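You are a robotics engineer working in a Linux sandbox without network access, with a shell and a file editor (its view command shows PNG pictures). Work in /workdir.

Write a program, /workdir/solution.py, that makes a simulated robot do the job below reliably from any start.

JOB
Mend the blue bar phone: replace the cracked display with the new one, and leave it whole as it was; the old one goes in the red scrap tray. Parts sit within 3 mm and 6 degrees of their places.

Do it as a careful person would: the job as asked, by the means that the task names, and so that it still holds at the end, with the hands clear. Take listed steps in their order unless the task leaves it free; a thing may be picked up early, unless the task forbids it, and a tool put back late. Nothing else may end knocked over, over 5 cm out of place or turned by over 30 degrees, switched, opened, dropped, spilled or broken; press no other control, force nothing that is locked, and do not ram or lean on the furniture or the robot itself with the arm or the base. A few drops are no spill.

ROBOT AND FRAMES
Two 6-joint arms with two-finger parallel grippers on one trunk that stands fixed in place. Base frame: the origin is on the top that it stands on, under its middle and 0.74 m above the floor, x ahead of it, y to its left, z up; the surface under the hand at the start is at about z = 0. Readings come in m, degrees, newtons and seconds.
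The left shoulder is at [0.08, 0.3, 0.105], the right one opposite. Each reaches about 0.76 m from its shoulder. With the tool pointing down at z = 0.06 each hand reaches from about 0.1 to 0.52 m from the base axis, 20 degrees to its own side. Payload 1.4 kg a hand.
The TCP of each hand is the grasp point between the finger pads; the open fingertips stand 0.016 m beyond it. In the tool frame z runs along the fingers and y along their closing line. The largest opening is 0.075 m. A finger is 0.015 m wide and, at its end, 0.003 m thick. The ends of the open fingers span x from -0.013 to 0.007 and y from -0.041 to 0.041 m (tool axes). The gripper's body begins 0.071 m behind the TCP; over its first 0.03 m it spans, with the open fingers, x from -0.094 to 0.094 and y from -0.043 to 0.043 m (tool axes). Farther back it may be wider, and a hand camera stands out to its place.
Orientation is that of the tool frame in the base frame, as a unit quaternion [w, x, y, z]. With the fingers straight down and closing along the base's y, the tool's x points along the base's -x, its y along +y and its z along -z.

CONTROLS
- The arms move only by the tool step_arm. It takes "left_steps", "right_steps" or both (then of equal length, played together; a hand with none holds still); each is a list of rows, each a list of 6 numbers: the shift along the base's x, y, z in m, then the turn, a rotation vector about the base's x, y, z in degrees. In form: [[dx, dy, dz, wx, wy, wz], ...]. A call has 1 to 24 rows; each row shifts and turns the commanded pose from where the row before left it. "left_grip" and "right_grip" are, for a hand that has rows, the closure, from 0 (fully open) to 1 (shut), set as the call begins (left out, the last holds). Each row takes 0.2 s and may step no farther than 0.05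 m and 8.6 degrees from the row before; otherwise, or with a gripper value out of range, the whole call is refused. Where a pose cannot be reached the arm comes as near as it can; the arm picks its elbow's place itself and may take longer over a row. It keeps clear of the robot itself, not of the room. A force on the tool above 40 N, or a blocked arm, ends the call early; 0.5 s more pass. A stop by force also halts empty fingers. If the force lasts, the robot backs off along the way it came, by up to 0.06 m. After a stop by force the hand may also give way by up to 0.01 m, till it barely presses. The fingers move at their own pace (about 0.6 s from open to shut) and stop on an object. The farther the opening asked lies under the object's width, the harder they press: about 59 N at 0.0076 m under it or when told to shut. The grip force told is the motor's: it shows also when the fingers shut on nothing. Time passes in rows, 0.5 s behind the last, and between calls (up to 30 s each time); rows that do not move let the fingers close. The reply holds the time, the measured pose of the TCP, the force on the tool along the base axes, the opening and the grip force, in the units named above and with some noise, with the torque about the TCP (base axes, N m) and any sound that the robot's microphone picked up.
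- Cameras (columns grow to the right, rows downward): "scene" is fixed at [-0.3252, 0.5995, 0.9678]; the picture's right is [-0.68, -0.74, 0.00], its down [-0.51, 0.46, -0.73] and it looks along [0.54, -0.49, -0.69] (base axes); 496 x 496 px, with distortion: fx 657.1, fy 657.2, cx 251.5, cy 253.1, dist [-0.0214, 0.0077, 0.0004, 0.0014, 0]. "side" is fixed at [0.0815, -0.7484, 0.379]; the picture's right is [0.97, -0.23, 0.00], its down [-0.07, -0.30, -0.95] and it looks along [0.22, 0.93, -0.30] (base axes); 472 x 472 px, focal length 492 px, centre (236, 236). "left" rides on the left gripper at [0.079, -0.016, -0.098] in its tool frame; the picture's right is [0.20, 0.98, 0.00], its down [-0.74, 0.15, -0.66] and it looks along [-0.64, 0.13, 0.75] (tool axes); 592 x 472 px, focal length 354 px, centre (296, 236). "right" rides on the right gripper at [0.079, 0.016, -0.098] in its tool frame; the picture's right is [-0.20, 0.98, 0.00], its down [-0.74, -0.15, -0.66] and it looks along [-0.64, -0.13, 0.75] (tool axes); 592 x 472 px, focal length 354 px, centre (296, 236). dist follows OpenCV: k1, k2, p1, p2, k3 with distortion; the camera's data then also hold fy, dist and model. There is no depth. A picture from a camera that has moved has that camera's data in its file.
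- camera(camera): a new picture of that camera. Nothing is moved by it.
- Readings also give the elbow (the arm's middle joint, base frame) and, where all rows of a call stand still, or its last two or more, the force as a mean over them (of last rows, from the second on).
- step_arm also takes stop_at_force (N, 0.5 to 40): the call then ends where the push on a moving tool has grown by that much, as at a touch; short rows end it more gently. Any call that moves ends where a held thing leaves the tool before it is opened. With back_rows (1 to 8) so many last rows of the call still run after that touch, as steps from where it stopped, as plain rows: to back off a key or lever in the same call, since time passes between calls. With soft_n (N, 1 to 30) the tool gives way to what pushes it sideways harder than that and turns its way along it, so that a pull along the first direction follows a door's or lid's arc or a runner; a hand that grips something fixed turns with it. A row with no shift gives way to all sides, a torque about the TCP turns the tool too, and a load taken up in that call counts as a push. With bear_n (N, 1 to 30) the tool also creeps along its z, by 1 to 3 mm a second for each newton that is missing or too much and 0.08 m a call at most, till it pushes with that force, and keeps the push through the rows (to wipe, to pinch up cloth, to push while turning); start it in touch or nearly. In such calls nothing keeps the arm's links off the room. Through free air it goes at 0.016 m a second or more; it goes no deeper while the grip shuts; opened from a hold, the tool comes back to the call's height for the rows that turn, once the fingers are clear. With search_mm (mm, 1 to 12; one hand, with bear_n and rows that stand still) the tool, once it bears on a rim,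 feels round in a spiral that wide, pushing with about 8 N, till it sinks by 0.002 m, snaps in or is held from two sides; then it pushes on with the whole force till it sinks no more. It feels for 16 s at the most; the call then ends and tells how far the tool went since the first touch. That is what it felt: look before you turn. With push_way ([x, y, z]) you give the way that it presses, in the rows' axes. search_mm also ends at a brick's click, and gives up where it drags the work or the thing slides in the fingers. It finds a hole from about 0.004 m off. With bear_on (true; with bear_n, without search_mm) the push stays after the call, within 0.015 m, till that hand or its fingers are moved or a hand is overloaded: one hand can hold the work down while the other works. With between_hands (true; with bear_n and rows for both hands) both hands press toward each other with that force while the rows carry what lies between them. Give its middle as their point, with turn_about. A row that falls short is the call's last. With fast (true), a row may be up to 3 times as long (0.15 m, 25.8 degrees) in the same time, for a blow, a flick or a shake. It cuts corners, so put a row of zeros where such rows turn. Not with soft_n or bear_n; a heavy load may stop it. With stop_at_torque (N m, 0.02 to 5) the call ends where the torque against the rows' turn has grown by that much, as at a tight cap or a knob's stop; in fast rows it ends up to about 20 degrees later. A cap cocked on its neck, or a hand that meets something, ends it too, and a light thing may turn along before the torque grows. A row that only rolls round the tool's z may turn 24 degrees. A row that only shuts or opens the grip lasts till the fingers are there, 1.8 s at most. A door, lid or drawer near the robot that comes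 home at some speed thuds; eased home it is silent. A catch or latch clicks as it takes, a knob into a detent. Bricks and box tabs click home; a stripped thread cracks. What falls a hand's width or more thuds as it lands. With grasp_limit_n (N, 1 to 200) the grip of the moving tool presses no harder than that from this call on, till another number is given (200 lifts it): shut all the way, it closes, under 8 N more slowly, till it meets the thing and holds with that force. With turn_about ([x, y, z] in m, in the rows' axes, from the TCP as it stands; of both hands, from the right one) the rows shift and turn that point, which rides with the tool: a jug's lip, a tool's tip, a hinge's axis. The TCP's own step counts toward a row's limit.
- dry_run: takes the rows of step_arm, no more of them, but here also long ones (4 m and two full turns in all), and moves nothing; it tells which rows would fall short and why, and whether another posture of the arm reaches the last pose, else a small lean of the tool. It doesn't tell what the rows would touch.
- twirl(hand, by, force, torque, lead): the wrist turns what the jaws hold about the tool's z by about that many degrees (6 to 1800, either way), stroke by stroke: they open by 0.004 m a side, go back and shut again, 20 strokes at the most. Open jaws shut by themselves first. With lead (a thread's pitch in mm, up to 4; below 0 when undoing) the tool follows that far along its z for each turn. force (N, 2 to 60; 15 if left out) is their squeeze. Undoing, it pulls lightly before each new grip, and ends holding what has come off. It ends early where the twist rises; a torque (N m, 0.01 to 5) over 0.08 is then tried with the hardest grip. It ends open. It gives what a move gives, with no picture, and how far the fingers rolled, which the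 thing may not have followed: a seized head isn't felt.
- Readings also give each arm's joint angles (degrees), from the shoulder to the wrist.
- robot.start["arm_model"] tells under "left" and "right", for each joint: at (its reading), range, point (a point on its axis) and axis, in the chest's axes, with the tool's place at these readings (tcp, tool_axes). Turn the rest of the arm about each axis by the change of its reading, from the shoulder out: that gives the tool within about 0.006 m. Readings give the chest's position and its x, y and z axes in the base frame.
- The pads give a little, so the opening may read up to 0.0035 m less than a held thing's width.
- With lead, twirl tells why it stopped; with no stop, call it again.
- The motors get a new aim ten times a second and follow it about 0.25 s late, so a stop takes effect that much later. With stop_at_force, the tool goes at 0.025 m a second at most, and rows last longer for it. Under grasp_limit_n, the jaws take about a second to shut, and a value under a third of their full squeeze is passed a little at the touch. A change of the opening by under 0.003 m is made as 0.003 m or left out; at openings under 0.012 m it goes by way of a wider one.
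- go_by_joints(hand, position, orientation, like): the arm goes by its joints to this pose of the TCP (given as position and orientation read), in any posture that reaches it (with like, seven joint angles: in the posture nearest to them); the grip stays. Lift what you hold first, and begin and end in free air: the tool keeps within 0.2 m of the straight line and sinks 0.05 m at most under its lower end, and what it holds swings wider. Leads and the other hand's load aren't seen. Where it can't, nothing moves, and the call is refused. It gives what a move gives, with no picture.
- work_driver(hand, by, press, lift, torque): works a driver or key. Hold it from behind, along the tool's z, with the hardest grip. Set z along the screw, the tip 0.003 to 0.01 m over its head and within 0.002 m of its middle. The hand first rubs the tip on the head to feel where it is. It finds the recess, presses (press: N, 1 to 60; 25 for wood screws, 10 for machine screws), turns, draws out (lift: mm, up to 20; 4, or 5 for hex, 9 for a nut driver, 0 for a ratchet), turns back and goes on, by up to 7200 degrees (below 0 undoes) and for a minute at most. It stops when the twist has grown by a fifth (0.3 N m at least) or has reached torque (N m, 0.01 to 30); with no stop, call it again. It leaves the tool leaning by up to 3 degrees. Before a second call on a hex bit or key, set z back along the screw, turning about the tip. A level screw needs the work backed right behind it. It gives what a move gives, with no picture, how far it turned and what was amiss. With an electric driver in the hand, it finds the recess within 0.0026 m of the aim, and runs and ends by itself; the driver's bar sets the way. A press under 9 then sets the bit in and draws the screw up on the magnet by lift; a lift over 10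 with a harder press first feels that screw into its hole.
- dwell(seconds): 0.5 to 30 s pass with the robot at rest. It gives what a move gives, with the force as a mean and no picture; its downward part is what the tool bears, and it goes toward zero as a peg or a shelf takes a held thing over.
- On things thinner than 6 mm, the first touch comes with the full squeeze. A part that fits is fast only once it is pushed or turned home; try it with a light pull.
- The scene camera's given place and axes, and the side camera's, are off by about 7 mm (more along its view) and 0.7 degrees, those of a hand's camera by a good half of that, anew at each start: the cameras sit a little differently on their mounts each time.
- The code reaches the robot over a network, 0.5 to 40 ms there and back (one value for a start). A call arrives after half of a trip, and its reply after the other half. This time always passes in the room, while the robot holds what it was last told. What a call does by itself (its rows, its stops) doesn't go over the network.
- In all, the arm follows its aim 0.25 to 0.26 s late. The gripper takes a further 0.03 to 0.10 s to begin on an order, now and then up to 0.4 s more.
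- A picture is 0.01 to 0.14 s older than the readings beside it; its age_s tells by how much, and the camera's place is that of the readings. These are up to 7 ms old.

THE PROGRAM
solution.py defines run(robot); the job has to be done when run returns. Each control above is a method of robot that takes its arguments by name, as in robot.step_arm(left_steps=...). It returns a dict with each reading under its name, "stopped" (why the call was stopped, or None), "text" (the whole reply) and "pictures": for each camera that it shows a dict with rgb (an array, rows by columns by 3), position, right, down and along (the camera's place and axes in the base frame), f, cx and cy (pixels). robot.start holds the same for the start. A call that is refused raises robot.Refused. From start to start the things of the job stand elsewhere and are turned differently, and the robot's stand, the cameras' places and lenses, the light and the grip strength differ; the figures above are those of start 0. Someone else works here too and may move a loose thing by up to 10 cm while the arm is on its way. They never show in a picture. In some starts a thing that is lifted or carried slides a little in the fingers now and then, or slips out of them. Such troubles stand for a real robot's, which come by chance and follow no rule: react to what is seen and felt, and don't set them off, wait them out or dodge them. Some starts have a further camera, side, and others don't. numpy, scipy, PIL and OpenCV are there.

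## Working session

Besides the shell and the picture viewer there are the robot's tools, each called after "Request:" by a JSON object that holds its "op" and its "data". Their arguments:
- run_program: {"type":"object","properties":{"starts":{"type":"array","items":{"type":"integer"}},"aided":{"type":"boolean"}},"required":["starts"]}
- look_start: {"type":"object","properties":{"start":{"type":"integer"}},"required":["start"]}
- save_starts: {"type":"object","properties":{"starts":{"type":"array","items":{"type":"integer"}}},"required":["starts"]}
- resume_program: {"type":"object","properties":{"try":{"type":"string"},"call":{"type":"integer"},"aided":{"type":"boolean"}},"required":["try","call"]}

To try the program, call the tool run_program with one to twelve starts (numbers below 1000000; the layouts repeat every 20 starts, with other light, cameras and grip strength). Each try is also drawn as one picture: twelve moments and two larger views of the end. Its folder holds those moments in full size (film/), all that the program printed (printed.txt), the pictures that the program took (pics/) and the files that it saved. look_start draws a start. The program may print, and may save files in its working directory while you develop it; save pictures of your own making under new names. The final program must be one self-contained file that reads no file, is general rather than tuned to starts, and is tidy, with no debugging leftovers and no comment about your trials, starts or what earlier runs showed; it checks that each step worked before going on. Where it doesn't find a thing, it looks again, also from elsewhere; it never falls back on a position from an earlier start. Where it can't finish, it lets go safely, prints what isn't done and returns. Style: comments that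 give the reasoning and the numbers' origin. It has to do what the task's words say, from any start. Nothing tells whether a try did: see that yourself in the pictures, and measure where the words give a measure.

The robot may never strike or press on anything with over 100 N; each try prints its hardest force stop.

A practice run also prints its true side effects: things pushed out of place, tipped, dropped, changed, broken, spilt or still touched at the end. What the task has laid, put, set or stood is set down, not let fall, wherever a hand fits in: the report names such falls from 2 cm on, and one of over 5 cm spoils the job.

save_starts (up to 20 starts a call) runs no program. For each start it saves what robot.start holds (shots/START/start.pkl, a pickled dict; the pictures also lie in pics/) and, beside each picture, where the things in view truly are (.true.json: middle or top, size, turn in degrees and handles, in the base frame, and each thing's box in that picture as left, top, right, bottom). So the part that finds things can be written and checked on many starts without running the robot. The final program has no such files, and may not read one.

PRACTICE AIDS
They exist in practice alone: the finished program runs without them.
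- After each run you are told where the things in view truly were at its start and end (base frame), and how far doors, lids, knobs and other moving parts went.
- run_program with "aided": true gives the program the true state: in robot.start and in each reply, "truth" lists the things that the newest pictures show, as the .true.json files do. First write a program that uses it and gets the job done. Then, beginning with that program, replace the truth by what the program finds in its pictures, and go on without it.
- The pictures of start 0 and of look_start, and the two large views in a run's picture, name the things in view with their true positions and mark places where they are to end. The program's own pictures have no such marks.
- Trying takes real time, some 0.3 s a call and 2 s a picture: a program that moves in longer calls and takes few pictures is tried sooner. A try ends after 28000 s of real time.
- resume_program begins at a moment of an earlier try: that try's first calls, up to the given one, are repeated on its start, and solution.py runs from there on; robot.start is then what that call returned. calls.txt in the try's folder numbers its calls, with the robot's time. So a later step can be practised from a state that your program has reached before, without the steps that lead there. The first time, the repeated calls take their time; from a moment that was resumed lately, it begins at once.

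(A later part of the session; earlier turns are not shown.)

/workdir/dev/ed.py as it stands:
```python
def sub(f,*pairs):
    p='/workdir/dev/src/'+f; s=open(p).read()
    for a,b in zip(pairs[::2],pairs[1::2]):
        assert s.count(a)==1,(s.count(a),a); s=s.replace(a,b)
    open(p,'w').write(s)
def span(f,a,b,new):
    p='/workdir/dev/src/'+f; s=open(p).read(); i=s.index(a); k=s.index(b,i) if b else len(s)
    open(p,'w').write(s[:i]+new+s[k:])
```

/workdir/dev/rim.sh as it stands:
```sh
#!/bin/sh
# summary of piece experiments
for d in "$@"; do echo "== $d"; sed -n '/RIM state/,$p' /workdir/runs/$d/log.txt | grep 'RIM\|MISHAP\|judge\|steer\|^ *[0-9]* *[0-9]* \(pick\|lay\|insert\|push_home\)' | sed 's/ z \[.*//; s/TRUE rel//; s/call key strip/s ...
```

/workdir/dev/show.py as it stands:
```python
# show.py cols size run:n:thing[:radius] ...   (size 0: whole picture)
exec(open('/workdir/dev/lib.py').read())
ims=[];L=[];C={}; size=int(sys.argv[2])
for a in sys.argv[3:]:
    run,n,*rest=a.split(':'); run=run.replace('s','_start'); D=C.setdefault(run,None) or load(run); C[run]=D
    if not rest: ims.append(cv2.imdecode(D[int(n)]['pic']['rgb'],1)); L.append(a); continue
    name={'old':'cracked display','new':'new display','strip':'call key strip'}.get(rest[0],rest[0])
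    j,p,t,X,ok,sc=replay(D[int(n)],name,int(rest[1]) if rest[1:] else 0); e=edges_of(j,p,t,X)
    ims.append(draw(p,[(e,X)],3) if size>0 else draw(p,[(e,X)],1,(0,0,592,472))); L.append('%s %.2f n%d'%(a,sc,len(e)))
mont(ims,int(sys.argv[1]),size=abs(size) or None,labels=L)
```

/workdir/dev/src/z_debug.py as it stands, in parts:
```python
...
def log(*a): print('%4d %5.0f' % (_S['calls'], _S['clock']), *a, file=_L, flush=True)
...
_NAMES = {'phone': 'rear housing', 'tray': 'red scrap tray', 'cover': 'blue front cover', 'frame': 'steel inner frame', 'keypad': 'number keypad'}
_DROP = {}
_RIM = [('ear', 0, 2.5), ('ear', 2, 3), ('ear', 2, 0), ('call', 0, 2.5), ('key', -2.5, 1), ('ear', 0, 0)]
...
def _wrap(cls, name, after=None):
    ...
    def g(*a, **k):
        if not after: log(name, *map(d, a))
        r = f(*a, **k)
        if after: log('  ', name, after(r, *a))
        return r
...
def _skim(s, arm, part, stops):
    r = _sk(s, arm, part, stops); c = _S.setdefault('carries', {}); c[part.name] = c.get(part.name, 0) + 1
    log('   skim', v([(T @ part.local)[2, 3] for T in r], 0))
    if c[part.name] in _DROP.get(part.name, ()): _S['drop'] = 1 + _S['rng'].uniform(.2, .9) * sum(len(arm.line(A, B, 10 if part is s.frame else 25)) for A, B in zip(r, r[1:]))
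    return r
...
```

```bash
cd /workdir/dev; sh rim.sh 038_start38 038_start39 038_start43
```

```text
== 038_start38
83 RIM state key [0.0 0.0 0.0] tilt 0 cal [0.0 0.0 0.0] tilt 0 ear [-0.1 0.0 0.0] tilt 0
83 RIM earpiece [0.0 2.5 0.5 0.0 0.0 2.1]
85 pick right earpiece (-0 0 18.5 y0 t0.0)
95 steer [0.7 0.3 0.0 0.0 0.2 0.3]
100 insert right earpiece
110 steer [0.0 0.5 0.5 0.1 0.0 0.0]
114 RIM done
119 judge earpiece table [-0.1 3.0 2.0] tilt 3
120 push_home right earpiece (-0 0 18.5 y0 t0.0)
149 steer [0.7 0.1 0.3 0.1 0.2 0.1]
151 MISHAP the fingers missed the earpiece
152 push_home right earpiece (5 0 19.7 y0 t20.0)
205 steer [0.2 0.1 0.4 0.1 0.1 0.0]
215 judge earpiece frame [-0.1 0.0 1.0] tilt 0
215 RIM state key [0.0 0.0 0.0] tilt 0 cal [0.0 0.0 0.0] tilt 0 ear [-0.1 0.0 1.0] tilt 0
215 RIM earpiece [-2.0 -3.0 0.5 0.0 0.0 1.9]
217 pick right earpiece (-0 -0 19.0 y90 t0.0)
232 steer [1.6 0.0 0.1 0.0 0.3 0.3]
237 insert right earpiece
246 steer [0.1 0.1 0.3 0.1 0.0 0.1]
250 RIM done
254 judge earpiece table [-3.1 -2.0 2.0] tilt 0
255 push_home right earpiece (-0 -0 19.0 y90 t0.0)
280 steer [0.3 0.0 0.1 0.0 0.1 0.1]
289 judge earpiece table [-0.1 -5.0 -1.0] tilt 4
290 push_home right earpiece (-0 0 19.0 y0 t0.0)
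308 steer [0.5 0.0 0.0 0.2 0.1 0.1]
318 judge earpiece frame [-0.1 0.0 0.0] tilt 0
318 RIM state key [0.0 0.0 0.0] tilt 0 cal [0.0 0.0 0.0] tilt 0 ear [-0.1 0.0 0.0] tilt 0
318 RIM earpiece [-2.0 0.0 0.5 0.0 0.0 -1.1]
320 pick left earpiece (0 3 19.6 y-90 t10.0)
343 steer [0.2 0.3 0.2 0.2 0.1 0.4]
348 insert left earpiece
379 steer [0.0 0.1 0.2 0.1 0.1 0.1]
383 RIM done
390 judge earpiece frame [-0.1 0.0 -1.0] tilt 0
390 RIM state key [0.0 0.0 0.0] tilt 0 cal [0.0 0.0 0.0] tilt 0 ear [-0.1 0.0 -1.0] tilt 0
390 RIM strip [0.0 2.5 0.5 0.0 0.0 -1.0]
392 pick right strip (-0 0 18.5 y0 t0.0)
402 steer [0.1 0.1 0.3 0.1 0.2 0.0]
407 insert right strip
417 steer [0.2 0.5 0.4 0.2 0.0 0.1]
421 RIM done
425 judge strip table [0.0 2.0 -1.0] tilt 1
426 push_home right strip (-0 0 18.5 y0 t0.0)
443 steer [1.1 0.1 0.1 0.2 0.1 0.2]
452 judge strip frame [0.0 0.0 0.0] tilt 0
452 RIM state key [0.0 0.0 0.0] tilt 0 cal [0.0 0.0 0.0] tilt 0 ear [-0.1 0.0 -1.0] tilt 0
452 RIM keypad [-2.5 1.0 0.5 0.0 0.0 0.5]
454 pick right keypad (-0 0 18.5 y0 t0.0)
468 steer [0.6 0.9 0.1 0.3 0.1 0.0]
473 insert right keypad
492 steer [0.4 0.4 0.4 0.1 0.2 0.2]
496 RIM done
501 judge keypad table [-1.0 1.0 0.0] tilt 2
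503 pick right keypad (-0 0 18.5 y0 t0.0)
516 steer [0.3 0.3 0.0 0.4 0.1 0.2]
521 insert right keypad
549 steer [0.2 0.3 0.6 0.1 0.1 0.0]
558 judge keypad frame [1.0 0.0 0.0] tilt 0
558 RIM state key [1.0 0.0 0.0] tilt 0 cal [0.0 0.0 -1.0] tilt 0 ear [-0.1 0.0 -1.0] tilt 0
558 RIM state key [1.0 0.0 0.0] tilt 0 cal [0.0 0.0 -1.0] tilt 0 ear [-0.1 0.0 -1.0] tilt 0
== 038_start39
88 RIM state key [0.0 0.0 0.0] tilt 0 cal [0.0 0.0 0.0] tilt 0 ear [-0.1 0.0 0.0] tilt 0
88 RIM earpiece [0.0 -2.5 0.5 0.0 0.0 -2.0]
90 pick right earpiece (-0 0 18.5 y0 t0.0)
101 steer [0.0 0.1 0.5 0.1 0.3 0.1]
106 insert right earpiece
135 steer [0.5 0.1 0.2 0.0 0.1 0.1]
139 RIM done
144 judge earpiece table [-0.1 -2.0 -1.0] tilt 3
145 push_home right earpiece (-0 0 18.5 y0 t0.0)
173 steer [0.3 0.1 0.6 0.1 0.2 0.1]
183 judge earpiece frame [-0.1 1.0 1.0] tilt 0
183 RIM state key [0.0 0.0 0.0] tilt 0 cal [0.0 0.0 0.0] tilt 0 ear [-0.1 1.0 1.0] tilt 0
183 RIM earpiece [-2.0 3.0 0.5 0.0 0.0 2.9]
185 pick right earpiece (-0 -0 18.5 y90 t0.0)
202 steer [0.1 1.2 0.5 0.1 0.3 0.1]
207 insert right earpiece
221 steer [0.1 0.1 0.4 0.1 0.2 0.0]
225 RIM done
229 judge earpiece table [-3.1 3.0 3.0] tilt 0
230 push_home left earpiece (-3 0 19.1 y0 t10.0)
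300 steer [0.4 0.0 0.3 0.0 0.1 0.2]
313 judge earpiece table [-2.1 0.0 1.0] tilt 10
314 push_home right earpiece (-0 -0 18.5 y90 t0.0)
324 steer [0.5 0.0 0.3 0.1 0.2 0.1]
333 judge earpiece frame [-0.1 0.0 -1.0] tilt 0
333 RIM state key [0.0 0.0 0.0] tilt 0 cal [0.0 0.0 0.0] tilt 0 ear [-0.1 0.0 -1.0] tilt 0
333 RIM earpiece [-2.0 0.0 0.5 0.0 0.0 -2.5]
335 pick left earpiece (0 3 19.1 y-90 t10.0)
361 steer [0.9 0.3 0.6 0.0 0.1 0.0]
366 insert left earpiece
396 steer [0.0 0.1 0.4 0.1 0.1 0.0]
400 RIM done
408 judge earpiece table [-3.1 0.0 -15.0] tilt 8
409 push_home left earpiece (0 3 19.1 y-90 t10.0)
428 steer [0.0 0.1 0.8 0.1 0.2 0.0]
441 judge earpiece frame [-0.1 0.0 0.0] tilt 0
441 RIM state key [0.0 0.0 0.0] tilt 0 cal [0.0 0.0 0.0] tilt 0 ear [-0.1 0.0 0.0] tilt 0
441 RIM strip [0.0 2.5 0.5 0.0 0.0 -2.7]
443 pick right strip (-0 0 18.5 y0 t0.0)
454 steer [0.3 0.3 0.2 0.0 0.3 1.5]
459 insert right strip
472 steer [0.1 0.3 0.1 0.1 0.0 0.1]
476 RIM done
481 judge strip table [0.0 3.0 -2.0] tilt 1
482 push_home right strip (-0 0 18.5 y0 t0.0)
499 steer [0.2 0.0 0.2 0.0 0.0 0.1]
508 judge strip frame [0.0 0.0 0.0] tilt 0
508 RIM state key [0.0 0.0 0.0] tilt 0 cal [0.0 0.0 0.0] tilt 0 ear [-0.1 0.0 0.0] tilt 0
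508 RIM keypad [-2.5 -1.0 0.5 0.0 0.0 -1.4]
510 pick right keypad (-0 0 18.5 y0 t0.0)
520 steer [0.5 0.2 0.2 0.1 0.1 0.1]
525 insert right keypad
539 steer [0.4 0.3 0.6 0.1 0.0 0.1]
543 RIM done
548 judge keypad table [-2.0 -1.0 -1.0] tilt 2
550 pick right keypad (-0 0 18.5 y0 t0.0)
561 steer [0.0 0.5 0.1 0.2 0.1 0.1]
566 insert right keypad
574 steer [0.2 0.3 0.3 0.2 0.1 0.1]
583 judge keypad frame [0.0 0.0 -1.0] tilt 0
583 RIM state key [0.0 0.0 -1.0] tilt 0 cal [0.0 0.0 0.0] tilt 0 ear [-0.1 0.0 0.0] tilt 0
583 RIM state key [0.0 0.0 -1.0] tilt 0 cal [0.0 0.0 0.0] tilt 0 ear [-0.1 0.0 0.0] tilt 0
== 038_start43
99 RIM state key [0.0 0.0 0.0] tilt 0 cal [0.0 0.0 0.0] tilt 0 ear [-0.1 0.0 0.0] tilt 0
99 RIM earpiece [0.0 2.5 0.5 0.0 0.0 -1.9]
101 pick right earpiece (-0 0 18.5 y0 t0.0)
126 steer [1.0 0.1 0.5 0.0 0.3 0.2]
131 insert right earpiece
147 steer [0.2 0.4 0.1 0.0 0.2 0.0]
151 RIM done
157 judge earpiece table [-0.1 2.0 -2.0] tilt 3
158 push_home right earpiece (-0 0 18.5 y0 t0.0)
223 steer [0.3 0.1 0.1 0.0 0.1 0.1]
233 judge earpiece frame [-0.1 0.0 0.0] tilt 0
233 RIM state key [0.0 0.0 0.0] tilt 0 cal [0.0 0.0 0.0] tilt 0 ear [-0.1 0.0 0.0] tilt 0
233 RIM earpiece [2.0 3.0 0.5 0.0 0.0 -0.8]
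235 pick right earpiece (-0 -0 18.5 y90 t0.0)
253 steer [1.9 0.5 0.3 0.1 0.3 0.4]
258 insert right earpiece
271 steer [0.4 0.3 0.7 0.0 0.1 0.1]
275 RIM done
279 judge earpiece table [0.9 4.0 -1.0] tilt 3
280 push_home right earpiece (-5 0 19.2 y0 t20.0)
309 steer [0.4 0.4 0.1 0.1 0.1 0.0]
319 judge earpiece frame [-0.1 0.0 1.0] tilt 0
319 RIM state key [0.0 0.0 0.0] tilt 0 cal [0.0 0.0 0.0] tilt 0 ear [-0.1 0.0 1.0] tilt 0
319 RIM earpiece [-2.0 0.0 0.5 0.0 0.0 1.5]
321 pick right earpiece (-0 -0 18.5 y90 t0.0)
348 steer [0.6 0.1 0.3 0.1 0.1 0.0]
353 insert right earpiece
386 steer [0.1 0.2 0.1 0.2 0.2 0.2]
390 RIM done
394 judge earpiece table [-2.1 0.0 1.0] tilt 9
395 push_home right earpiece (-0 -0 18.5 y90 t0.0)
406 steer [0.0 0.4 0.2 0.1 0.1 0.0]
415 judge earpiece frame [-0.1 0.0 0.0] tilt 0
415 RIM state key [0.0 0.0 0.0] tilt 0 cal [0.0 0.0 0.0] tilt 0 ear [-0.1 0.0 0.0] tilt 0
415 RIM strip [0.0 2.5 0.5 0.0 0.0 2.0]
417 pick right strip (-0 0 18.5 y0 t0.0)
429 steer [1.0 1.2 0.3 0.0 0.2 0.2]
434 insert right strip
453 steer [0.1 0.1 0.4 0.1 0.2 0.1]
457 RIM done
462 judge strip table [0.0 2.0 2.0] tilt 1
463 push_home right strip (-0 0 18.5 y0 t0.0)
487 steer [0.1 0.1 0.1 0.2 0.0 0.2]
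497 judge strip frame [-1.0 0.0 0.0] tilt 0
497 RIM state key [0.0 0.0 0.0] tilt 0 cal [-1.0 0.0 0.0] tilt 0 ear [-0.1 0.0 0.0] tilt 0
497 RIM keypad [-2.5 1.0 0.5 0.0 0.0 0.9]
499 pick right keypad (-0 0 18.5 y0 t0.0)
510 steer [0.5 0.4 0.4 0.1 0.2 0.2]
515 insert right keypad
548 steer [0.3 0.4 0.0 0.1 0.1 0.2]
552 RIM done
557 judge keypad table [-2.0 1.0 1.0] tilt 2
559 pick right keypad (-0 0 18.5 y0 t0.0)
574 steer [1.1 0.2 0.4 0.0 0.1 0.2]
579 insert right keypad
611 steer [0.3 0.4 0.7 0.0 0.1 0.0]
620 judge keypad frame [0.0 0.0 0.0] tilt 0
620 RIM state key [0.0 0.0 0.0] tilt 0 cal [-1.0 0.0 0.0] tilt 0 ear [-0.1 0.0 0.0] tilt 0
620 RIM state key [0.0 0.0 0.0] tilt 0 cal [-1.0 0.0 0.0] tilt 0 ear [-0.1 0.0 0.0] tilt 0
```

```bash
cd /workdir/dev; python3 - <<'E'
exec(open('/workdir/dev/ed.py').read())
import re
p='/workdir/dev/src/z_debug.py'; s=open(p).read()
s=re.sub(r"\n_RIM = .*\n","\n_RIM = []\n",s,1)
s=s.replace("_DROP = {}","_DROP = [('frame', 'lay'), ('frame', 'insert')]")
s=s.replace("        if not after: log(name, *map(d, a))\n","        if not after: log(name, *map(d, a))\n        if name in ('lay', 'insert'): _S['act'] = name\n")
s=s.replace("    if c[part.name] in _DROP.get(part.name, ()): _S['drop'] =","    if (part.name, _S.get('act')) in _DROP: _DROP.remove((part.name, _S['act'])); _S['drop'] =")
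open(p,'w').write(s)
E
grep -n '_DROP' src/z_debug.py; sh build.sh debug
```

```text
11:_DROP = [('frame', 'lay'), ('frame', 'insert')]
96:    if (part.name, _S.get('act')) in _DROP: _DROP.remove((part.name, _S['act'])); _S['drop'] = 1 + _S['rng'].uniform(.2, .9) * sum(len(arm.line(A, B, 10 if part is s.frame else 25)) for A, B in zip(r, r[1:]))
1602 /workdir/solution.py
<stdin>:4: DeprecationWarning: 'count' is passed as positional argument
```

Request:
{"op": "run_program", "data": {"starts": [44,45,46,47], "aided": true}}

```text
start 44: the program ran to its end; ended at 663 s after 538 calls; force stops 0; side effects: none; picture: runs/039_start44/film.png
truly, at the start (base frame, m): new display middle [0.2, -0.056, 0.003], turned -127.0 degrees; call key strip middle [0.3, -0.13, 0.026], turned -90.0 degrees; number keypad middle [0.27, -0.13, 0.026], turned -90.0 degrees; rear housing middle [0.306, -0.13, 0.014], turned -90.0 degrees; steel inner frame middle [0.306, -0.13, 0.02], turned -90.0 degrees; blue front cover middle [0.306, -0.13, 0.023], turned -90.0 degrees; cracked display middle [0.33, -0.13, 0.019], turned -90.0 degrees; scrap tray top [0.266, 0.245, 0.004], turned -73.0 degrees; red scrap tray middle [0.266, 0.245, 0.01], turned -73.0 degrees; bar phone leaflet middle [0.442, 0.13, 0.133], turned -93.0 degrees; red pressure plate middle [0.401, -0.57, 0.017], turned 0.0 degrees; screen press leaflet middle [0.569, -0.545, 0.133], turned -90.0 degrees
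truly, at the end (base frame, m): new display middle [0.33, -0.129, 0.019], turned -90.0 degrees; call key strip middle [0.3, -0.13, 0.026], turned -90.0 degrees; number keypad middle [0.27, -0.13, 0.026], turned -90.0 degrees; rear housing middle [0.306, -0.13, 0.014], turned -90.0 degrees; steel inner frame middle [0.306, -0.13, 0.02], turned -90.0 degrees; blue front cover middle [0.306, -0.13, 0.023], turned -90.0 degrees; cracked display middle [0.268, 0.246, 0.007], turned -13.0 degrees; scrap tray top [0.266, 0.245, 0.004], turned -73.0 degrees; gold phone body middle [0.246, -0.53, 0.004], turned -90.0 degrees; red scrap tray middle [0.266, 0.245, 0.01], turned -73.0 degrees; new white screen middle [0.246, -0.62, 0.015], turned -90.0 degrees; screen rest middle [0.246, -0.62, 0.007], turned -90.0 degrees; red pressure plate middle [0.401, -0.57, 0.017], turned 0.0 degrees; bar phone leaflet middle [0.449, 0.14, 0.133], turned -92.0 degrees; screen press leaflet middle [0.569, -0.545, 0.133], turned -90.0 degrees
again: the right arm: injected: the held thing left the tool
done
calls 538 pics 98 clock 663 cpu 84 real 929

start 45: the program ran to its end; ended at 807 s after 590 calls; force stops 0; side effects: none; picture: runs/039_start45/film.png
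truly, at the start (base frame, m): new display middle [0.081, 0.061, 0.003], turned 125.0 degrees; call key strip middle [0.25, -0.08, 0.026], turned -90.0 degrees; number keypad middle [0.22, -0.08, 0.026], turned -90.0 degrees; rear housing middle [0.256, -0.08, 0.014], turned -90.0 degrees; steel inner frame middle [0.256, -0.08, 0.02], turned -90.0 degrees; blue front cover middle [0.256, -0.08, 0.023], turned -90.0 degrees; cracked display middle [0.28, -0.08, 0.019], turned -90.0 degrees; scrap tray top [0.263, 0.144, 0.004], turned -118.0 degrees; red scrap tray middle [0.263, 0.144, 0.01], turned -118.0 degrees; gold phone body middle [0.196, -0.48, 0.004], turned -90.0 degrees; red pressure plate middle [0.351, -0.52, 0.017], turned 0.0 degrees; screen press leaflet middle [0.519, -0.495, 0.133], turned -90.0 degrees; new white screen middle [0.196, -0.57, 0.015], turned -90.0 degrees; screen rest middle [0.196, -0.57, 0.007], turned -90.0 degrees; bar phone leaflet middle [0.483, -0.025, 0.133], turned -97.0 degrees
truly, at the end (base frame, m): new display middle [0.28, -0.08, 0.019], turned -90.0 degrees; earpiece middle [0.308, -0.08, 0.025], turned -90.0 degrees; call key strip middle [0.25, -0.08, 0.026], turned -90.0 degrees; number keypad middle [0.22, -0.08, 0.026], turned -90.0 degrees; rear housing middle [0.256, -0.08, 0.014], turned -90.0 degrees; steel inner frame middle [0.256, -0.08, 0.02], turned -90.0 degrees; blue front cover middle [0.256, -0.08, 0.023], turned -90.0 degrees; cracked display middle [0.264, 0.144, 0.007], turned -28.0 degrees; scrap tray top [0.263, 0.144, 0.004], turned -118.0 degrees; gold phone body middle [0.196, -0.48, 0.004], turned -90.0 degrees; new white screen middle [0.196, -0.57, 0.015], turned -90.0 degrees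; screen rest middle [0.196, -0.57, 0.007], turned -90.0 degrees; red pressure plate middle [0.351, -0.52, 0.017], turned 0.0 degrees; red scrap tray middle [0.263, 0.144, 0.01], turned -118.0 degrees; screen press leaflet middle [0.519, -0.495, 0.133], turned -90.0 degrees
again: the right arm: injected: the held thing left the tool
again: the frame has moved
again: the fingers missed the cracked display
done
calls 590 pics 110 clock 807 cpu 97 real 1057

start 46: the program ran to its end; ended at 885 s after 623 calls; force stops 0; side effects: none; picture: runs/039_start46/film.png
truly, at the start (base frame, m): new display middle [0.253, -0.119, 0.003], turned -154.0 degrees; call key strip middle [0.2, -0.03, 0.026], turned -90.0 degrees; number keypad middle [0.17, -0.03, 0.026], turned -90.0 degrees; rear housing middle [0.206, -0.03, 0.014], turned -90.0 degrees; steel inner frame middle [0.206, -0.03, 0.02], turned -90.0 degrees; blue front cover middle [0.206, -0.03, 0.023], turned -90.0 degrees; cracked display middle [0.23, -0.03, 0.019], turned -90.0 degrees; scrap tray top [0.248, 0.131, 0.004], turned 148.0 degrees; red pressure plate middle [0.301, -0.47, 0.017], turned 0.0 degrees; screen press leaflet middle [0.469, -0.445, 0.133], turned -90.0 degrees; gold phone body middle [0.146, -0.43, 0.004], turned -90.0 degrees; red scrap tray middle [0.248, 0.131, 0.01], turned 148.0 degrees; new white screen middle [0.146, -0.52, 0.015], turned -90.0 degrees; bar phone leaflet middle [0.454, 0.007, 0.133], turned -89.0 degrees; screen rest middle [0.146, -0.52, 0.007], turned -90.0 degrees
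truly, at the end (base frame, m): new display middle [0.23, -0.03, 0.019], turned -90.0 degrees; call key strip middle [0.2, -0.029, 0.026], turned -90.0 degrees; number keypad middle [0.171, -0.029, 0.026], turned -90.0 degrees; rear housing middle [0.206, -0.03, 0.014], turned -90.0 degrees; steel inner frame middle [0.206, -0.03, 0.02], turned -91.0 degrees; blue front cover middle [0.206, -0.03, 0.023], turned -90.0 degrees; cracked display middle [0.25, 0.131, 0.007], turned -122.0 degrees; scrap tray top [0.248, 0.131, 0.004], turned 148.0 degrees; gold phone body middle [0.146, -0.43, 0.004], turned -90.0 degrees; new white screen middle [0.146, -0.52, 0.015], turned -90.0 degrees; screen rest middle [0.146, -0.52, 0.007], turned -90.0 degrees; red pressure plate middle [0.301, -0.47, 0.017], turned 0.0 degrees; screen press leaflet middle [0.469, -0.445, 0.133], turned -90.0 degrees; red scrap tray middle [0.248, 0.131, 0.01], turned 148.0 degrees
again: the left arm: injected: the held thing left the tool
again: the frame has moved
again: the right arm: injected: the held thing left the tool
again: the cover does not snap in
done
calls 623 pics 110 clock 885 cpu 112 real 1179

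start 47: the program ran to its end; ended at 431 s after 288 calls; force stops 0; side effects: none; picture: runs/039_start47/film.png
truly, at the start (base frame, m): new display middle [0.257, 0.337, 0.003], turned -13.0 degrees; call key strip middle [0.25, 0.12, 0.026], turned -90.0 degrees; number keypad middle [0.22, 0.12, 0.026], turned -90.0 degrees; rear housing middle [0.256, 0.12, 0.014], turned -90.0 degrees; steel inner frame middle [0.256, 0.12, 0.02], turned -90.0 degrees; blue front cover middle [0.256, 0.12, 0.023], turned -90.0 degrees; cracked display middle [0.28, 0.12, 0.019], turned -90.0 degrees; scrap tray top [0.077, 0.494, 0.004], turned -85.0 degrees; bar phone leaflet middle [0.495, 0.365, 0.133], turned -88.0 degrees; screen press leaflet middle [0.519, -0.295, 0.133], turned -90.0 degrees; red pressure plate middle [0.351, -0.32, 0.017], turned 0.0 degrees; gold phone body middle [0.196, -0.28, 0.004], turned -90.0 degrees; new white screen middle [0.196, -0.37, 0.015], turned -90.0 degrees; screen rest middle [0.196, -0.37, 0.007], turned -90.0 degrees; red scrap tray middle [0.077, 0.494, 0.01], turned -85.0 degrees
truly, at the end (base frame, m): new display middle [0.28, 0.12, 0.019], turned -90.0 degrees; call key strip middle [0.25, 0.199, 0.01], turned -91.0 degrees; number keypad middle [0.22, 0.2, 0.01], turned -91.0 degrees; rear housing middle [0.256, 0.12, 0.014], turned -90.0 degrees; steel inner frame middle [0.256, 0.199, 0.004], turned -91.0 degrees; blue front cover middle [0.228, 0.005, 0.006], turned -90.0 degrees; cracked display middle [0.074, 0.495, 0.007], turned 156.0 degrees; scrap tray top [0.076, 0.494, 0.004], turned -85.0 degrees; new white screen middle [0.196, -0.37, 0.015], turned -90.0 degrees; screen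 rest middle [0.196, -0.37, 0.007], turned -90.0 degrees; red scrap tray middle [0.076, 0.494, 0.01], turned -85.0 degrees; gold phone body middle [0.196, -0.28, 0.004], turned -90.0 degrees; red pressure plate middle [0.351, -0.32, 0.017], turned 0.0 degrees; bar phone leaflet middle [0.495, 0.365, 0.133], turned -88.0 degrees; screen press leaflet middle [0.519, -0.295, 0.133], turned -90.0 degrees
again: the left arm: injected: the held thing left the tool
again: the fingers missed the cracked display
again: the tray is not where it was
stopped: the hands cannot bring the frame to the phone
not done: frame to phone, cover to phone
calls 288 pics 60 clock 431 cpu 55 real 578
```

```bash
cd /workdir/dev; cat > sum.sh <<'E'
#!/bin/sh
# one line per step
for d in "$@"; do echo "== $d"; grep 'INJECT\|MISHAP\|judge\|!!\|^ *[0-9]* *[0-9]* \(pick\|lay\|insert\|push_home\|tour\|inspect\|check\)' /workdir/runs/$d/log.txt | grep -v 'injected' | sed 's/TRUE rel//; s/call key strip/strip/; s/ z \[0\.\([0-9]*\),.*/ z\1/' | cut -c1-5,11-130 | awk '{$1=$1};1' | awk 'NR>7' ; done
E
sh sum.sh 039_start44 039_start45 039_start46 039_start47
```

```text
== 039_start44
98 pick right frame (-8 0 18.3 y0 t0.0)
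116 !! None ['heard: pop']
118 lay right frame table (268 -226 0.0 y-1 t0.0)
119 INJECT drop at row 10 of 24
121 inspect frame (268 -152 0.0 y3 t0.5) 140.0 3.0
127 pick right frame (-8 0 18.3 y0 t0.0)
145 lay right frame table (268 -226 0.0 y-2 t0.0)
159 check keypad
163 judge keypad frame [-0.0 0.4 -1.0] tilt 0 z006
163 check strip
166 judge strip frame [-1.0 -0.1 0.0] tilt 0 z006
166 check earpiece
169 judge earpiece frame [-1.1 -0.1 0.0] tilt 0 z006
169 check cracked display
172 judge cracked display phone [0.0 0.0 0.0] tilt 0 z016
173 !! None ['left hand would fall short: row 7, 8, 9, 10, 11, 12, 13, 14 (row 7: the arm would meet the other arm; shor
196 !! None ["right hand would fall short: row 9 (row 9: the arm would meet the robot's body; short by 0.007 m and 0.0 d
198 !! None ["right hand would fall short: row 9 (row 9: the arm would meet the robot's body; short by 0.004 m and 0.0 d
201 !! None ['left hand would fall short: row 8, 9, 10, 11, 12, 13, 14, 15 (row 8: the arm would meet the other arm; sho
201 pick right cracked display (-0 0 19.0 y0 t0.0)
240 lay right cracked display table (283 95 0.0 y29 t0.0)
254 !! None ['left hand would fall short: row 7, 8, 9, 10, 11, 12, 13, 14, 15 (row 7: the arm would meet the other arm;
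255 !! None ['left hand would fall short: row 11 (row 11: the arm would meet the other arm; short by 0.007 m and 0.0 deg
255 pick left cracked display (0 0 19.0 y-90 t0.0)
279 lay left cracked display tray (270 241 4.0 y79 t0.0)
294 pick right new display (-0 -0 19.0 y90 t0.0)
311 insert right new display
369 check new display
373 judge new display phone [0.0 0.0 0.0] tilt 0 z016
375 pick right frame (-8 0 18.3 y0 t0.0)
391 insert right frame
392 INJECT drop at row 15 of 23
394 inspect frame (273 -141 0.0 y3 t0.1) 140.0 3.0
400 pick right frame (-8 0 18.3 y0 t0.0)
415 lay right frame table (268 -229 0.0 y2 t0.0)
430 check keypad
434 judge keypad frame [-0.1 -0.1 -1.0] tilt 0 z006
434 check strip
437 judge strip frame [-1.0 -0.6 0.0] tilt 0 z006
437 check earpiece
440 judge earpiece frame [-1.1 -0.7 0.0] tilt 0 z006
440 check new display
443 judge new display phone [0.0 1.0 0.0] tilt 0 z016
445 pick right frame (-8 0 18.3 y0 t0.0)
462 insert right frame
484 !! None ['heard: snap']
489 judge frame phone [0.0 0.0 0.0] tilt 0 z016
491 pick right cover (-0 0 20.5 y0 t0.0)
507 insert right cover
531 !! None ['heard: snap']
536 judge cover phone [0.0 0.0 0.0] tilt 0 z016
== 039_start45
71 lay right cover table (190 20 0.0 y2 t0.0)
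87 pick right frame (-8 0 18.3 y0 t0.0)
100 !! None ['heard: pop']
102 lay right frame table (220 -181 0.0 y1 t0.0)
103 INJECT drop at row 9 of 21
105 inspect frame (223 -114 0.0 y6 t0.6) 140.0 3.0
106 !! None ['left hand would fall short: row 8, 9, 10 (row 8: the arm would meet the other arm; short by 0.01 m and 1.0
114 pick right frame (16 0 18.3 y0 t0.0)
120 MISHAP the frame has moved
123 pick right frame (-8 0 18.3 y0 t0.0)
141 lay right frame table (163 -205 0.0 y-33 t0.0)
153 check keypad
158 judge keypad frame [-0.1 -0.2 -0.0] tilt 0 z006
158 check strip
161 judge strip frame [-1.2 -0.0 -0.0] tilt 0 z006
161 check earpiece
164 judge earpiece table [-1.0 -4.2 -5.0] tilt 3 z006
165 push_home right earpiece (-0 0 18.5 y0 t0.0)
212 check earpiece
217 judge earpiece frame [-0.2 0.9 1.0] tilt 0 z006
217 check cracked display
220 judge cracked display phone [0.0 0.0 0.0] tilt 0 z016
221 !! None ['left hand would fall short: row 6, 7, 8, 9, 10, 11, 12, 13, 14 (row 6: the arm would meet the other arm; s
222 !! None ['left hand would fall short: row 8, 9, 10, 12, 13 (row 8: the arm would meet the other arm; short by 0.005
222 pick left cracked display (-0 0 19.0 y0 t0.0)
243 MISHAP the fingers missed the cracked display
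245 pick left cracked display (0 0 19.5 y-90 t0.0)
271 lay left cracked display tray (269 145 4.0 y63 t0.0)
285 !! None ['right hand would fall short: row 10, 11, 12, 13, 14, 15 (row 10: the arm would meet the other arm; short b
286 !! None ['right hand would fall short: row 9, 10, 11, 12, 15, 16 (row 9: the arm would meet the other arm; short by
287 !! None ['right hand would fall short: row 11, 12, 13, 15, 16 (row 11: the arm would meet the other arm; short by 0.
288 !! None ["left hand would fall short: row 13, 14 (row 13: the arm would meet the robot's body; short by 0.008 m and
289 !! None ['right hand would fall short: row 12, 13, 15, 16 (row 12: the arm would meet the other arm; short by 0.046
298 !! None ['right hand would fall short: row 10, 11, 12, 13 (row 10: the arm would meet the other arm; short by 0.058
300 !! None ['right hand would fall short: row 10, 11, 12, 13, 14 (row 10: the arm would meet the other arm; short by 0.
311 !! None ["left hand would fall short: row 7, 8, 9, 10 (row 7: the arm would meet the robot's body; short by 0.011 m
313 pick right new display (0 0 19.0 y-90 t0.0)
341 !! None ['left hand would fall short: row 6, 7, 8, 9, 10, 11, 12, 13, 14 (row 6: the arm would meet the other arm; s
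342 !! None ['left hand would fall short: row 6, 7, 8, 9, 10, 11, 12, 13, 14 (row 6: the arm would meet the other arm; s
343 !! None ['left hand would fall short: row 10, 11, 12, 13, 14 (row 10: the arm would meet the other arm; short by 0.0
344 !! None ['left hand would fall short: row 6, 7, 8, 9, 10, 11, 12, 13, 14 (row 6: the arm would meet the other arm; s
345 !! None ['left hand would fall short: row 8, 9, 10, 11, 12, 13, 14, 15 (row 8: the arm would meet the other arm; sho
346 !! None ['left hand would fall short: row 7, 8, 9, 10, 11, 12, 13, 14, 15 (row 7: the arm would meet the other arm;
347 !! None ['left hand would fall short: row 7, 8, 9, 10, 11, 12, 13, 14, 15, 16 (row 7: the arm would meet the other a
348 !! None ['left hand would fall short: row 10, 11, 12, 13, 14, 15 (row 10: the arm would meet the other arm; short by
349 !! None ['left hand would fall short: row 11, 12, 13, 14, 15 (row 11: the arm would meet the other arm; short by 0.0
352 lay right new display table (127 -100 0.0 y96 t0.0)
370 pick right new display (-0 0 19.0 y0 t0.0)
386 insert right new display
403 check new display
408 judge new display phone [1.0 0.0 0.0] tilt 0 z016
410 pick right frame (-8 0 18.3 y0 t0.0)
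432 insert right frame
434 INJECT drop at row 7 of 14
436 inspect frame (222 -87 0.0 y5 t0.6) 140.0 3.0
437 !! None ['left hand would fall short: row 8, 9, 10 (row 8: the arm would meet the other arm; short by 0.044 m and 4.
444 !! None ['right hand would fall short: row 9, 10, 11, 12, 13 (row 9: the arm would meet the other arm; short by 0.02
445 !! None ['right hand would fall short: row 9, 10, 12 (row 9: the arm would meet the other arm; short by 0.025 m and
447 !! None ['right hand would fall short: row 8, 9, 10, 11, 12, 13 (row 8: the arm would meet the other arm; short by 0
448 !! None ['right hand would fall short: row 9, 10, 11, 12, 13 (row 9: the arm would meet the other arm; short by 0.02
449 pick right frame (-8 0 18.3 y0 t0.0)
468 lay right frame table (169 -205 0.0 y-29 t0.0)
483 check keypad
488 judge keypad frame [0.2 0.1 -0.0] tilt 0 z006
488 check strip
491 judge strip frame [-0.7 -0.4 -0.0] tilt 0 z006
491 check earpiece
494 judge earpiece frame [-1.0 -0.5 -1.0] tilt 0 z006
494 check new display
497 judge new display phone [0.0 0.0 0.0] tilt 0 z016
499 pick right frame (-8 0 18.3 y0 t0.0)
518 insert right frame
541 !! None ['heard: snap']
546 judge frame phone [0.0 0.0 0.0] tilt 0 z016
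548 pick right cover (-0 0 20.5 y0 t0.0)
563 insert right cover
583 !! None ['heard: snap']
588 judge cover phone [0.0 0.0 0.0] tilt 0 z016
== 039_start46
68 lay left cover table (190 224 0.0 y28 t0.0)
84 pick left frame (-8 0 18.3 y0 t0.0)
103 !! None ['heard: pop']
105 lay left frame table (160 71 0.0 y-2 t0.0)
106 INJECT drop at row 19 of 24
108 inspect frame (185 73 0.0 y3 t0.2) 140.0 3.0
109 !! None ['right hand would fall short: row 10, 11, 12, 13 (row 10: the arm would meet the other arm; short by 0.023
117 pick right frame (-8 0 18.3 y0 t0.0)
120 MISHAP the frame has moved
122 pick right frame (-8 0 18.3 y0 t0.0)
145 lay right frame table (154 -130 0.0 y4 t0.0)
160 check keypad
165 judge keypad frame [0.8 0.3 0.0] tilt 0 z006
165 check strip
168 judge strip frame [-1.1 -0.1 0.0] tilt 0 z006
168 check earpiece
171 judge earpiece frame [-0.9 -1.3 0.0] tilt 0 z006
171 check cracked display
174 judge cracked display phone [0.0 0.0 0.0] tilt 0 z016
175 !! None ['left hand would fall short: row 6, 7, 8, 9, 10, 11, 12, 13, 14 (row 6: the arm would meet the other arm; s
176 !! None ['left hand would fall short: row 7, 8, 9, 10, 11, 12, 13, 14, 15, 16 (row 7: the arm would meet the other a
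177 !! None ['left hand would fall short: row 8, 9, 10, 11, 12, 13, 14 (row 8: the arm would meet the other arm; short b
177 pick left cracked display (-0 0 19.0 y0 t0.0)
201 lay left cracked display tray (270 122 4.0 y-34 t0.0)
219 !! None ['right hand would fall short: row 10, 11, 12 (row 10: the arm would meet the other arm; short by 0.025 m an
219 pick right new display (-0 -0 19.0 y90 t0.0)
237 insert right new display
259 check new display
263 judge new display phone [0.0 0.0 0.0] tilt 0 z016
265 pick right frame (-5 0 18.9 y0 t10.0)
293 insert right frame
294 INJECT drop at row 6 of 24
296 inspect frame (204 -132 0.0 y-6 t0.1) 140.0 3.0
297 !! None ['left hand would fall short: row 8, 9, 10 (row 8: the arm would meet the other arm; short by 0.014 m and 2.
306 check keypad
307 !! None ['right hand would fall short: row 8, 9, 10, 11, 12, 13 (row 8: the arm would meet the other arm; short by 0
314 judge keypad frame [1.0 -0.2 -0.0] tilt 0 z006
314 check strip
317 judge strip frame [0.0 -0.2 -0.0] tilt 0 z006
317 check earpiece
320 judge earpiece table [-0.0 -1.2 -0.0] tilt 0 z006
321 push_home right earpiece (-0 0 18.5 y0 t0.0)
357 check earpiece
361 judge earpiece frame [-1.1 -0.2 -0.0] tilt 0 z006
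361 check new display
364 judge new display phone [0.0 0.0 0.0] tilt 0 z016
366 pick right frame (-5 0 18.9 y0 t10.0)
407 insert right frame
433 !! None ['heard: snap']
438 judge frame phone [0.0 0.0 -1.0] tilt 0 z016
440 !! None ['left hand would fall short: row 9, 10, 11, 12, 13, 14, 15, 16 (row 9: the arm would meet the other arm; sh
440 pick left cover (-0 0 20.5 y0 t0.0)
466 insert left cover
501 MISHAP the cover does not snap in
502 lay left cover table (100 98 0.0 y-92 t0.0)
520 check keypad
521 !! None ['right hand would fall short: row 10, 11 (row 10: the arm would meet the other arm; short by 0.029 m and 6.
528 judge keypad frame [1.0 0.4 1.0] tilt 0 z023
528 check strip
531 judge strip frame [-0.0 0.9 1.0] tilt 0 z023
531 check earpiece
534 judge earpiece frame [-0.1 0.9 1.0] tilt 0 z023
536 pick right cover (0 -0 20.5 y-180 t0.0)
557 insert right cover
615 !! None ['heard: snap']
620 judge cover phone [0.0 0.0 0.0] tilt 0 z016
== 039_start47
91 pick left frame (-8 0 18.3 y0 t0.0)
104 !! None ['heard: pop']
106 lay left frame table (268 224 0.0 y0 t0.0)
107 INJECT drop at row 16 of 22
109 inspect frame (260 206 0.0 y-1 t0.5) 140.0 3.0
113 check keypad
117 judge keypad frame [-0.0 0.4 0.0] tilt 0 z006
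117 check strip
120 judge strip frame [0.0 -0.1 0.0] tilt 0 z006
120 check earpiece
123 judge earpiece frame [-0.1 -0.1 0.0] tilt 0 z006
123 check cracked display
126 judge cracked display phone [0.0 0.0 0.0] tilt 0 z016
128 pick left cracked display (-0 0 19.0 y0 t0.0)
143 MISHAP the fingers missed the cracked display
145 pick left cracked display (0 0 19.5 y-90 t0.0)
161 lay left cracked display tray (83 487 4.0 y-171 t0.0)
166 MISHAP the tray is not where it was
167 lay left cracked display table (274 407 0.0 y158 t0.0)
185 inspect tray (83 487 0.0 y-81 t0.0) 140.0 3.0
194 pick left cracked display (0 -0 19.5 y-180 t0.0)
216 lay left cracked display tray (104 481 4.0 y-113 t0.0)
234 pick left new display (0 0 19.0 y-90 t0.0)
250 insert left new display
272 check new display
276 judge new display phone [0.0 0.0 0.0] tilt 0 z016
277 !! None ['right hand would fall short: row 7, 8, 9, 10, 11, 12, 13, 14, 15 (row 7: the arm would meet the other arm;
278 !! None ['right hand would fall short: row 8, 9, 10, 11, 12, 13, 14, 15 (row 8: the arm would meet the other arm; sh
279 !! None ['right hand would fall short: row 8, 9, 10, 11, 12, 13, 14, 15, 16 (row 8: the arm would meet the other arm
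280 !! None ['right hand would fall short: row 8, 9, 10, 11, 12, 13, 14, 15, 16 (row 8: the arm would meet the other arm
281 !! None ['right hand would fall short: row 6, 7, 8, 9, 10, 11, 12, 13, 14 (row 6: the arm would meet the other arm;
```

```bash
cd /workdir/runs; F='reaches\|route str\|would fall\|nudge\|relax\|skim'; grep -v "$F" 039_start47/log.txt | awk '$1>=128 && $1<=167' | cut -c1-170; echo; grep -v "$F" 039_start45/log.txt | awk '$1>=222 && $1<=243' | cut -c1-170; echo;  grep -v "$F" 039_start46/log.txt | awk '($1>=466 && $1<=502) || ($1>=557 && $1<=616)' | grep -v 'see phone' | cut -c1-170
```

```text
 128   216    plan left grasp(-0 0 19.0 y0 t0.0) -> tray (83 487 4.0 y99 t0.0)
 128   216 pick  left cracked display (-0 0 19.0 y0 t0.0)
 131   227    grip [53.6] -> 54.1 at (262 142 89.9 y0 t0.6)
 132   227    #34 see frame ok 0.99/0.18/2 (265 200 0.0 y-1 t0.0) derr [0.9 1.3 -0.4 1.5 -0.7 -0.2] true(256 199 0 y-1 t0)
 132   227    #34 see phone ok 0.92/0.62/25 (262 123 0.0 y0 t0.0) derr [-2.5 2.6 -0.5 0.1 0.4 0.2] true(256 120 8 y0 t0)
 134   231    grip [49.6] -> 50.2 at (285 126 46.2 y0 t0.2)
 135   231    #35 see frame ok 0.92/0.63/25 (262 202 0.0 y-1 t0.0) derr [0.5 -0.2 -0.1 -0.1 -0.4 0.0] true(256 199 0 y-1 t0)
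 135   231    #35 see phone ok 0.91/0.51/25 (262 123 0.0 y0 t0.0) derr [-0.4 -0.2 -0.4 0.2 0.5 0.0] true(256 120 8 y0 t0)
 139   236    settle [0.2 -0.4 -0.1 -0.3 0.3 0.3]
 141   237    #36 see frame ok 0.91/0.65/25 (263 201 0.0 y-1 t0.0) derr [0.7 -1.1 0.6 -0.3 -0.7 -0.0] true(256 199 0 y-1 t0)
 141   237    #36 see phone ok 0.90/0.57/25 (262 123 0.0 y0 t0.0) derr [-0.8 0.9 -0.7 0.4 0.6 -0.0] true(256 120 8 y0 t0)
 141   237    steer [0.3 0.3 0.2 0.1 0.1 0.3]
 142   241    grip [0.0 15.0] -> 43.2 at (287 123 34.4 y1 t0.3)
 143   243    grip [49.6] -> 49.2 at (287 123 34.4 y1 t0.3)
 143   243 MISHAP the fingers missed the cracked display
 145   243    plan left grasp(0 0 19.5 y-90 t0.0) -> tray (83 487 4.0 y129 t0.0)
 145   243 pick  left cracked display (0 0 19.5 y-90 t0.0)
 148   251    grip [57.9] -> 58.1 at (262 142 90.5 y-89 t0.4)
 149   251    #37 see frame NO 0.64/0.61/25 (263 201 0.0 y-1 t0.0) derr [0.0 0.0 0.0 0.0 0.0 0.0] true(256 199 0 y-1 t0)
 149   251    #37 see phone ok 0.94/0.57/25 (262 123 0.0 y0 t0.0) derr [1.7 -3.0 1.8 -1.1 0.1 -0.0] true(256 120 8 y0 t0)
 151   257    grip [53.9] -> 54.1 at (286 124 47.2 y-89 t0.4)
 152   257    #38 see frame NO 0.32/0.25/25 (263 201 0.0 y-1 t0.0) derr [0.0 0.0 0.0 0.0 0.0 0.0] true(256 199 0 y-1 t0)
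 152   257    #38 see phone ok 0.92/0.57/25 (262 123 0.0 y0 t0.0) derr [0.1 -0.1 -0.3 0.3 0.0 -0.1] true(256 120 8 y0 t0)
 154   261    settle [0.4 -0.4 0.1 -0.2 0.1 0.2]
 156   262    #39 see frame NO 0.33/0.32/25 (263 201 0.0 y-1 t0.0) derr [0.0 0.0 0.0 0.0 0.0 0.0] true(256 199 0 y-1 t0)
 156   262    #39 see phone ok 0.91/0.60/25 (262 123 0.0 y0 t0.0) derr [-0.2 -0.1 -0.0 -0.1 -0.0 0.0] true(256 120 8 y0 t0)
 156   262    steer [0.2 0.3 0.2 0.1 0.3 0.2]
 157   266    grip [0.0 15.0] -> 43.2 at (287 123 35.9 y-89 t0.3)
 158   267    grip [0.0 22.0] -> 43.2 at (287 123 35.9 y-89 t0.4)
 160   269    #40 see cracked ok 0.91/0.40/25 in hand [-0.7 -0.2 -19.1 -0.5 0.1 89.4]
 161   269    plan left grasp(0 -1 19.1 y-89 t0.4) -> tray (83 487 4.0 y-171 t0.0)
 161   269 lay  left cracked display tray (83 487 4.0 y-171 t0.0)
 166   287    #41 see cracked ok 0.84/0.76/25 in hand [-0.7 -0.2 -19.3 -0.6 -0.3 89.5]
 166   287    #41 see tray NO 0.59/0.54/29 (83 487 0.0 y-81 t0.0) derr [0.0 0.0 0.0 0.0 0.0 0.0] true(77 494 0 y5 t0)
 166   287 MISHAP the tray is not where it was
 167   287    plan left grasp(0 -1 19.3 y-89 t0.6) -> table (274 407 0.0 y158 t0.0)
 167   287 lay  left cracked display table (274 407 0.0 y158 t0.0)

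 222   340    plan left grasp(-0 0 19.0 y0 t0.0) -> tray (269 145 4.0 y-27 t0.0)
 222   340 pick  left cracked display (-0 0 19.0 y0 t0.0)
 222   340 park  right
 229   370    grip [53.6] -> 53.9 at (265 -54 90.8 y1 t0.2)
 230   370    #52 see phone ok 0.85/0.55/25 (257 -79 0.0 y2 t0.0) derr [7.7 26.1 0.5 5.4 3.0 1.9] true(256 -80 8 y0 t0)
 232   376    grip [49.6] -> 50.0 at (281 -77 46.9 y2 t0.1)
 233   376    #53 see phone ok 0.89/0.60/25 (257 -79 0.0 y2 t0.0) derr [2.6 4.0 -4.1 0.8 0.0 0.2] true(256 -80 8 y0 t0)
 236   380    settle [-1.1 -0.8 0.4 -0.1 -0.3 -0.1]
 238   381    #54 see phone ok 0.89/0.61/25 (257 -79 0.0 y2 t0.0) derr [-0.1 -0.2 -0.8 -0.1 -0.2 -0.0] true(256 -80 8 y0 t0)
 239   383    settle [-1.0 -0.2 -0.5 -0.0 -0.4 -0.0]
 241   384    #55 see phone ok 0.89/0.62/25 (257 -79 0.0 y2 t0.0) derr [0.6 0.3 -0.0 0.0 -0.0 0.1] true(256 -80 8 y0 t0)
 241   384    steer [0.8 0.6 0.7 0.0 0.4 0.1]
 242   388    grip [0.0 15.0] -> 43.0 at (280 -78 34.6 y2 t0.5)
 243   389    grip [49.6] -> 49.3 at (280 -78 34.6 y2 t0.5)
 243   389 MISHAP the fingers missed the cracked display

 466   680    plan left grasp(-2 -0 21.3 y-0 t0.3) -> phone (213 -29 16.1 y-2 t0.0)
 466   680 insert  left cover
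 468   685    #91 see cover ok 0.97/0.00/1 in hand [2.2 0.2 -20.9 0.4 0.2 0.3]
 470   688    #92 see cover ok 0.85/0.51/25 in hand [1.8 0.2 -20.6 0.3 0.9 0.3]
 473   690    settle [-0.2 0.3 -0.6 0.2 -0.1 0.0]
 485   699    touch_down lag 6.1 f [1.0 -0.9 2.8] miss [-0.1 -0.3 1.4 -0.2 0.0 0.0]
 486   699    #93 see cover ok 0.85/0.45/25 in hand [1.8 0.1 -20.8 0.2 0.7 0.2]
 486   699    misfit cover [0.56 1.95] [0.17 -0.41 1.67 -0.53 -0.02 0.14] TRUE rel [0.0 0.0 0.0] tilt 2 z [0.017, 0.032]
 501   720 MISHAP the cover does not snap in
 502   720    plan left grasp(-2 -0 20.8 y-0 t0.7) -> table (100 98 0.0 y-92 t0.0)
 502   720 lay  left cover table (100 98 0.0 y-92 t0.0)
 557   802    plan right grasp(0 -0 20.0 y180 t0.3) -> phone (213 -29 16.1 y-2 t0.0)
 557   802 insert  right cover
 561   815    #104 see cover ok 0.92/0.54/22 in hand [1.3 -0.1 -24.0 5.7 -0.2 -179.8]
 563   818    #105 see cover ok 0.86/0.42/19 in hand [1.3 -0.1 -24.0 5.7 -0.2 -179.8]
 564   820    settle [0.1 0.5 -0.3 -0.0 -0.2 -0.3]
 572   826    touch_down lag 4.9 f [-0.3 1.8 3.2] miss [0.3 0.9 6.8 0.3 -0.3 0.1]
 573   826    #106 see cover ok 0.85/0.41/19 in hand [1.3 -0.1 -24.0 5.6 -0.2 -179.8]
 573   826    misfit cover [1.29 7.74] [0.47 1.18 7.07 0.44 -0.41 0.09] TRUE rel [0.0 2.0 0.0] tilt 0 z [0.022, 0.035]
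 576   830    settle [0.5 0.6 0.3 0.1 -0.1 -0.2]
 582   834    touch_down lag 4.6 f [-1.2 1.9 3.6] miss [-0.1 1.0 7.4 0.3 0.0 0.1]
 583   834    #107 see cover ok 0.87/0.42/19 in hand [1.3 -0.1 -24.0 5.6 -0.3 -179.8]
 583   834    misfit cover [1.15 7.66] [0.04 1.12 7.34 0.33 -0.14 0.02] TRUE rel [0.0 2.0 0.0] tilt 1 z [0.022, 0.036]
 584   837    settle [-0.5 -0.2 -0.7 -0.5 -0.0 -0.0]
 591   842    touch_down lag 4.4 f [-0.4 0.9 2.9] miss [-0.1 0.3 7.3 0.2 -0.3 -0.1]
 592   842    #108 see cover ok 0.87/0.41/19 in hand [1.3 -0.1 -24.0 5.5 -0.3 -179.8]
 592   842    misfit cover [0.21 7.48] [0.05 -0.01 7.23 0.14 -0.16 -0.18] TRUE rel [0.0 1.0 0.0] tilt 1 z [0.022, 0.036]
 596   846    settle [-0.3 -0.3 0.0 -0.1 0.1 -0.1]
 608   855    touch_down lag 5.4 f [-1.4 -2.6 4.1] miss [0.2 -0.2 1.3 0.0 -0.0 -0.1]
 609   855    #109 see cover ok 0.89/0.40/19 in hand [1.2 -0.1 -23.9 5.4 -0.3 -179.8]
 609   855    misfit cover [0.41 2.28] [0.17 -0.23 1.87 -0.08 -0.33 0.16] TRUE rel [0.0 0.0 0.0] tilt 1 z [0.017, 0.031]
 615   864    !! None ['heard: snap']
```

```bash
cd /workdir/runs; ls 039_start46; sed -n '484,503p' 039_start46/calls.txt | cut -c1-260; cd /workdir/dev; python3 show.py 3 520 039s46:93:cover 039s46:94 039s47:41:tray 039s47:41
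```

```text
calls.txt
film
film.png
log.txt
map.npy
pics
pics.pkl
printed.txt
solution.py
484 698.4 s step_arm
485 699.1 s step_arm
486 699.1 s camera
487 701.0 s step_arm
488 702.4 s step_arm
489 703.7 s step_arm
490 705.0 s step_arm
491 706.3 s step_arm
492 707.6 s step_arm
493 709.0 s step_arm
494 710.3 s step_arm
495 711.6 s step_arm
496 712.9 s step_arm
497 714.2 s step_arm
498 715.6 s step_arm
499 716.7 s step_arm
500 718.0 s step_arm
501 720.3 s step_arm
502 720.7 s dry_run
503 726.1 s step_arm
```

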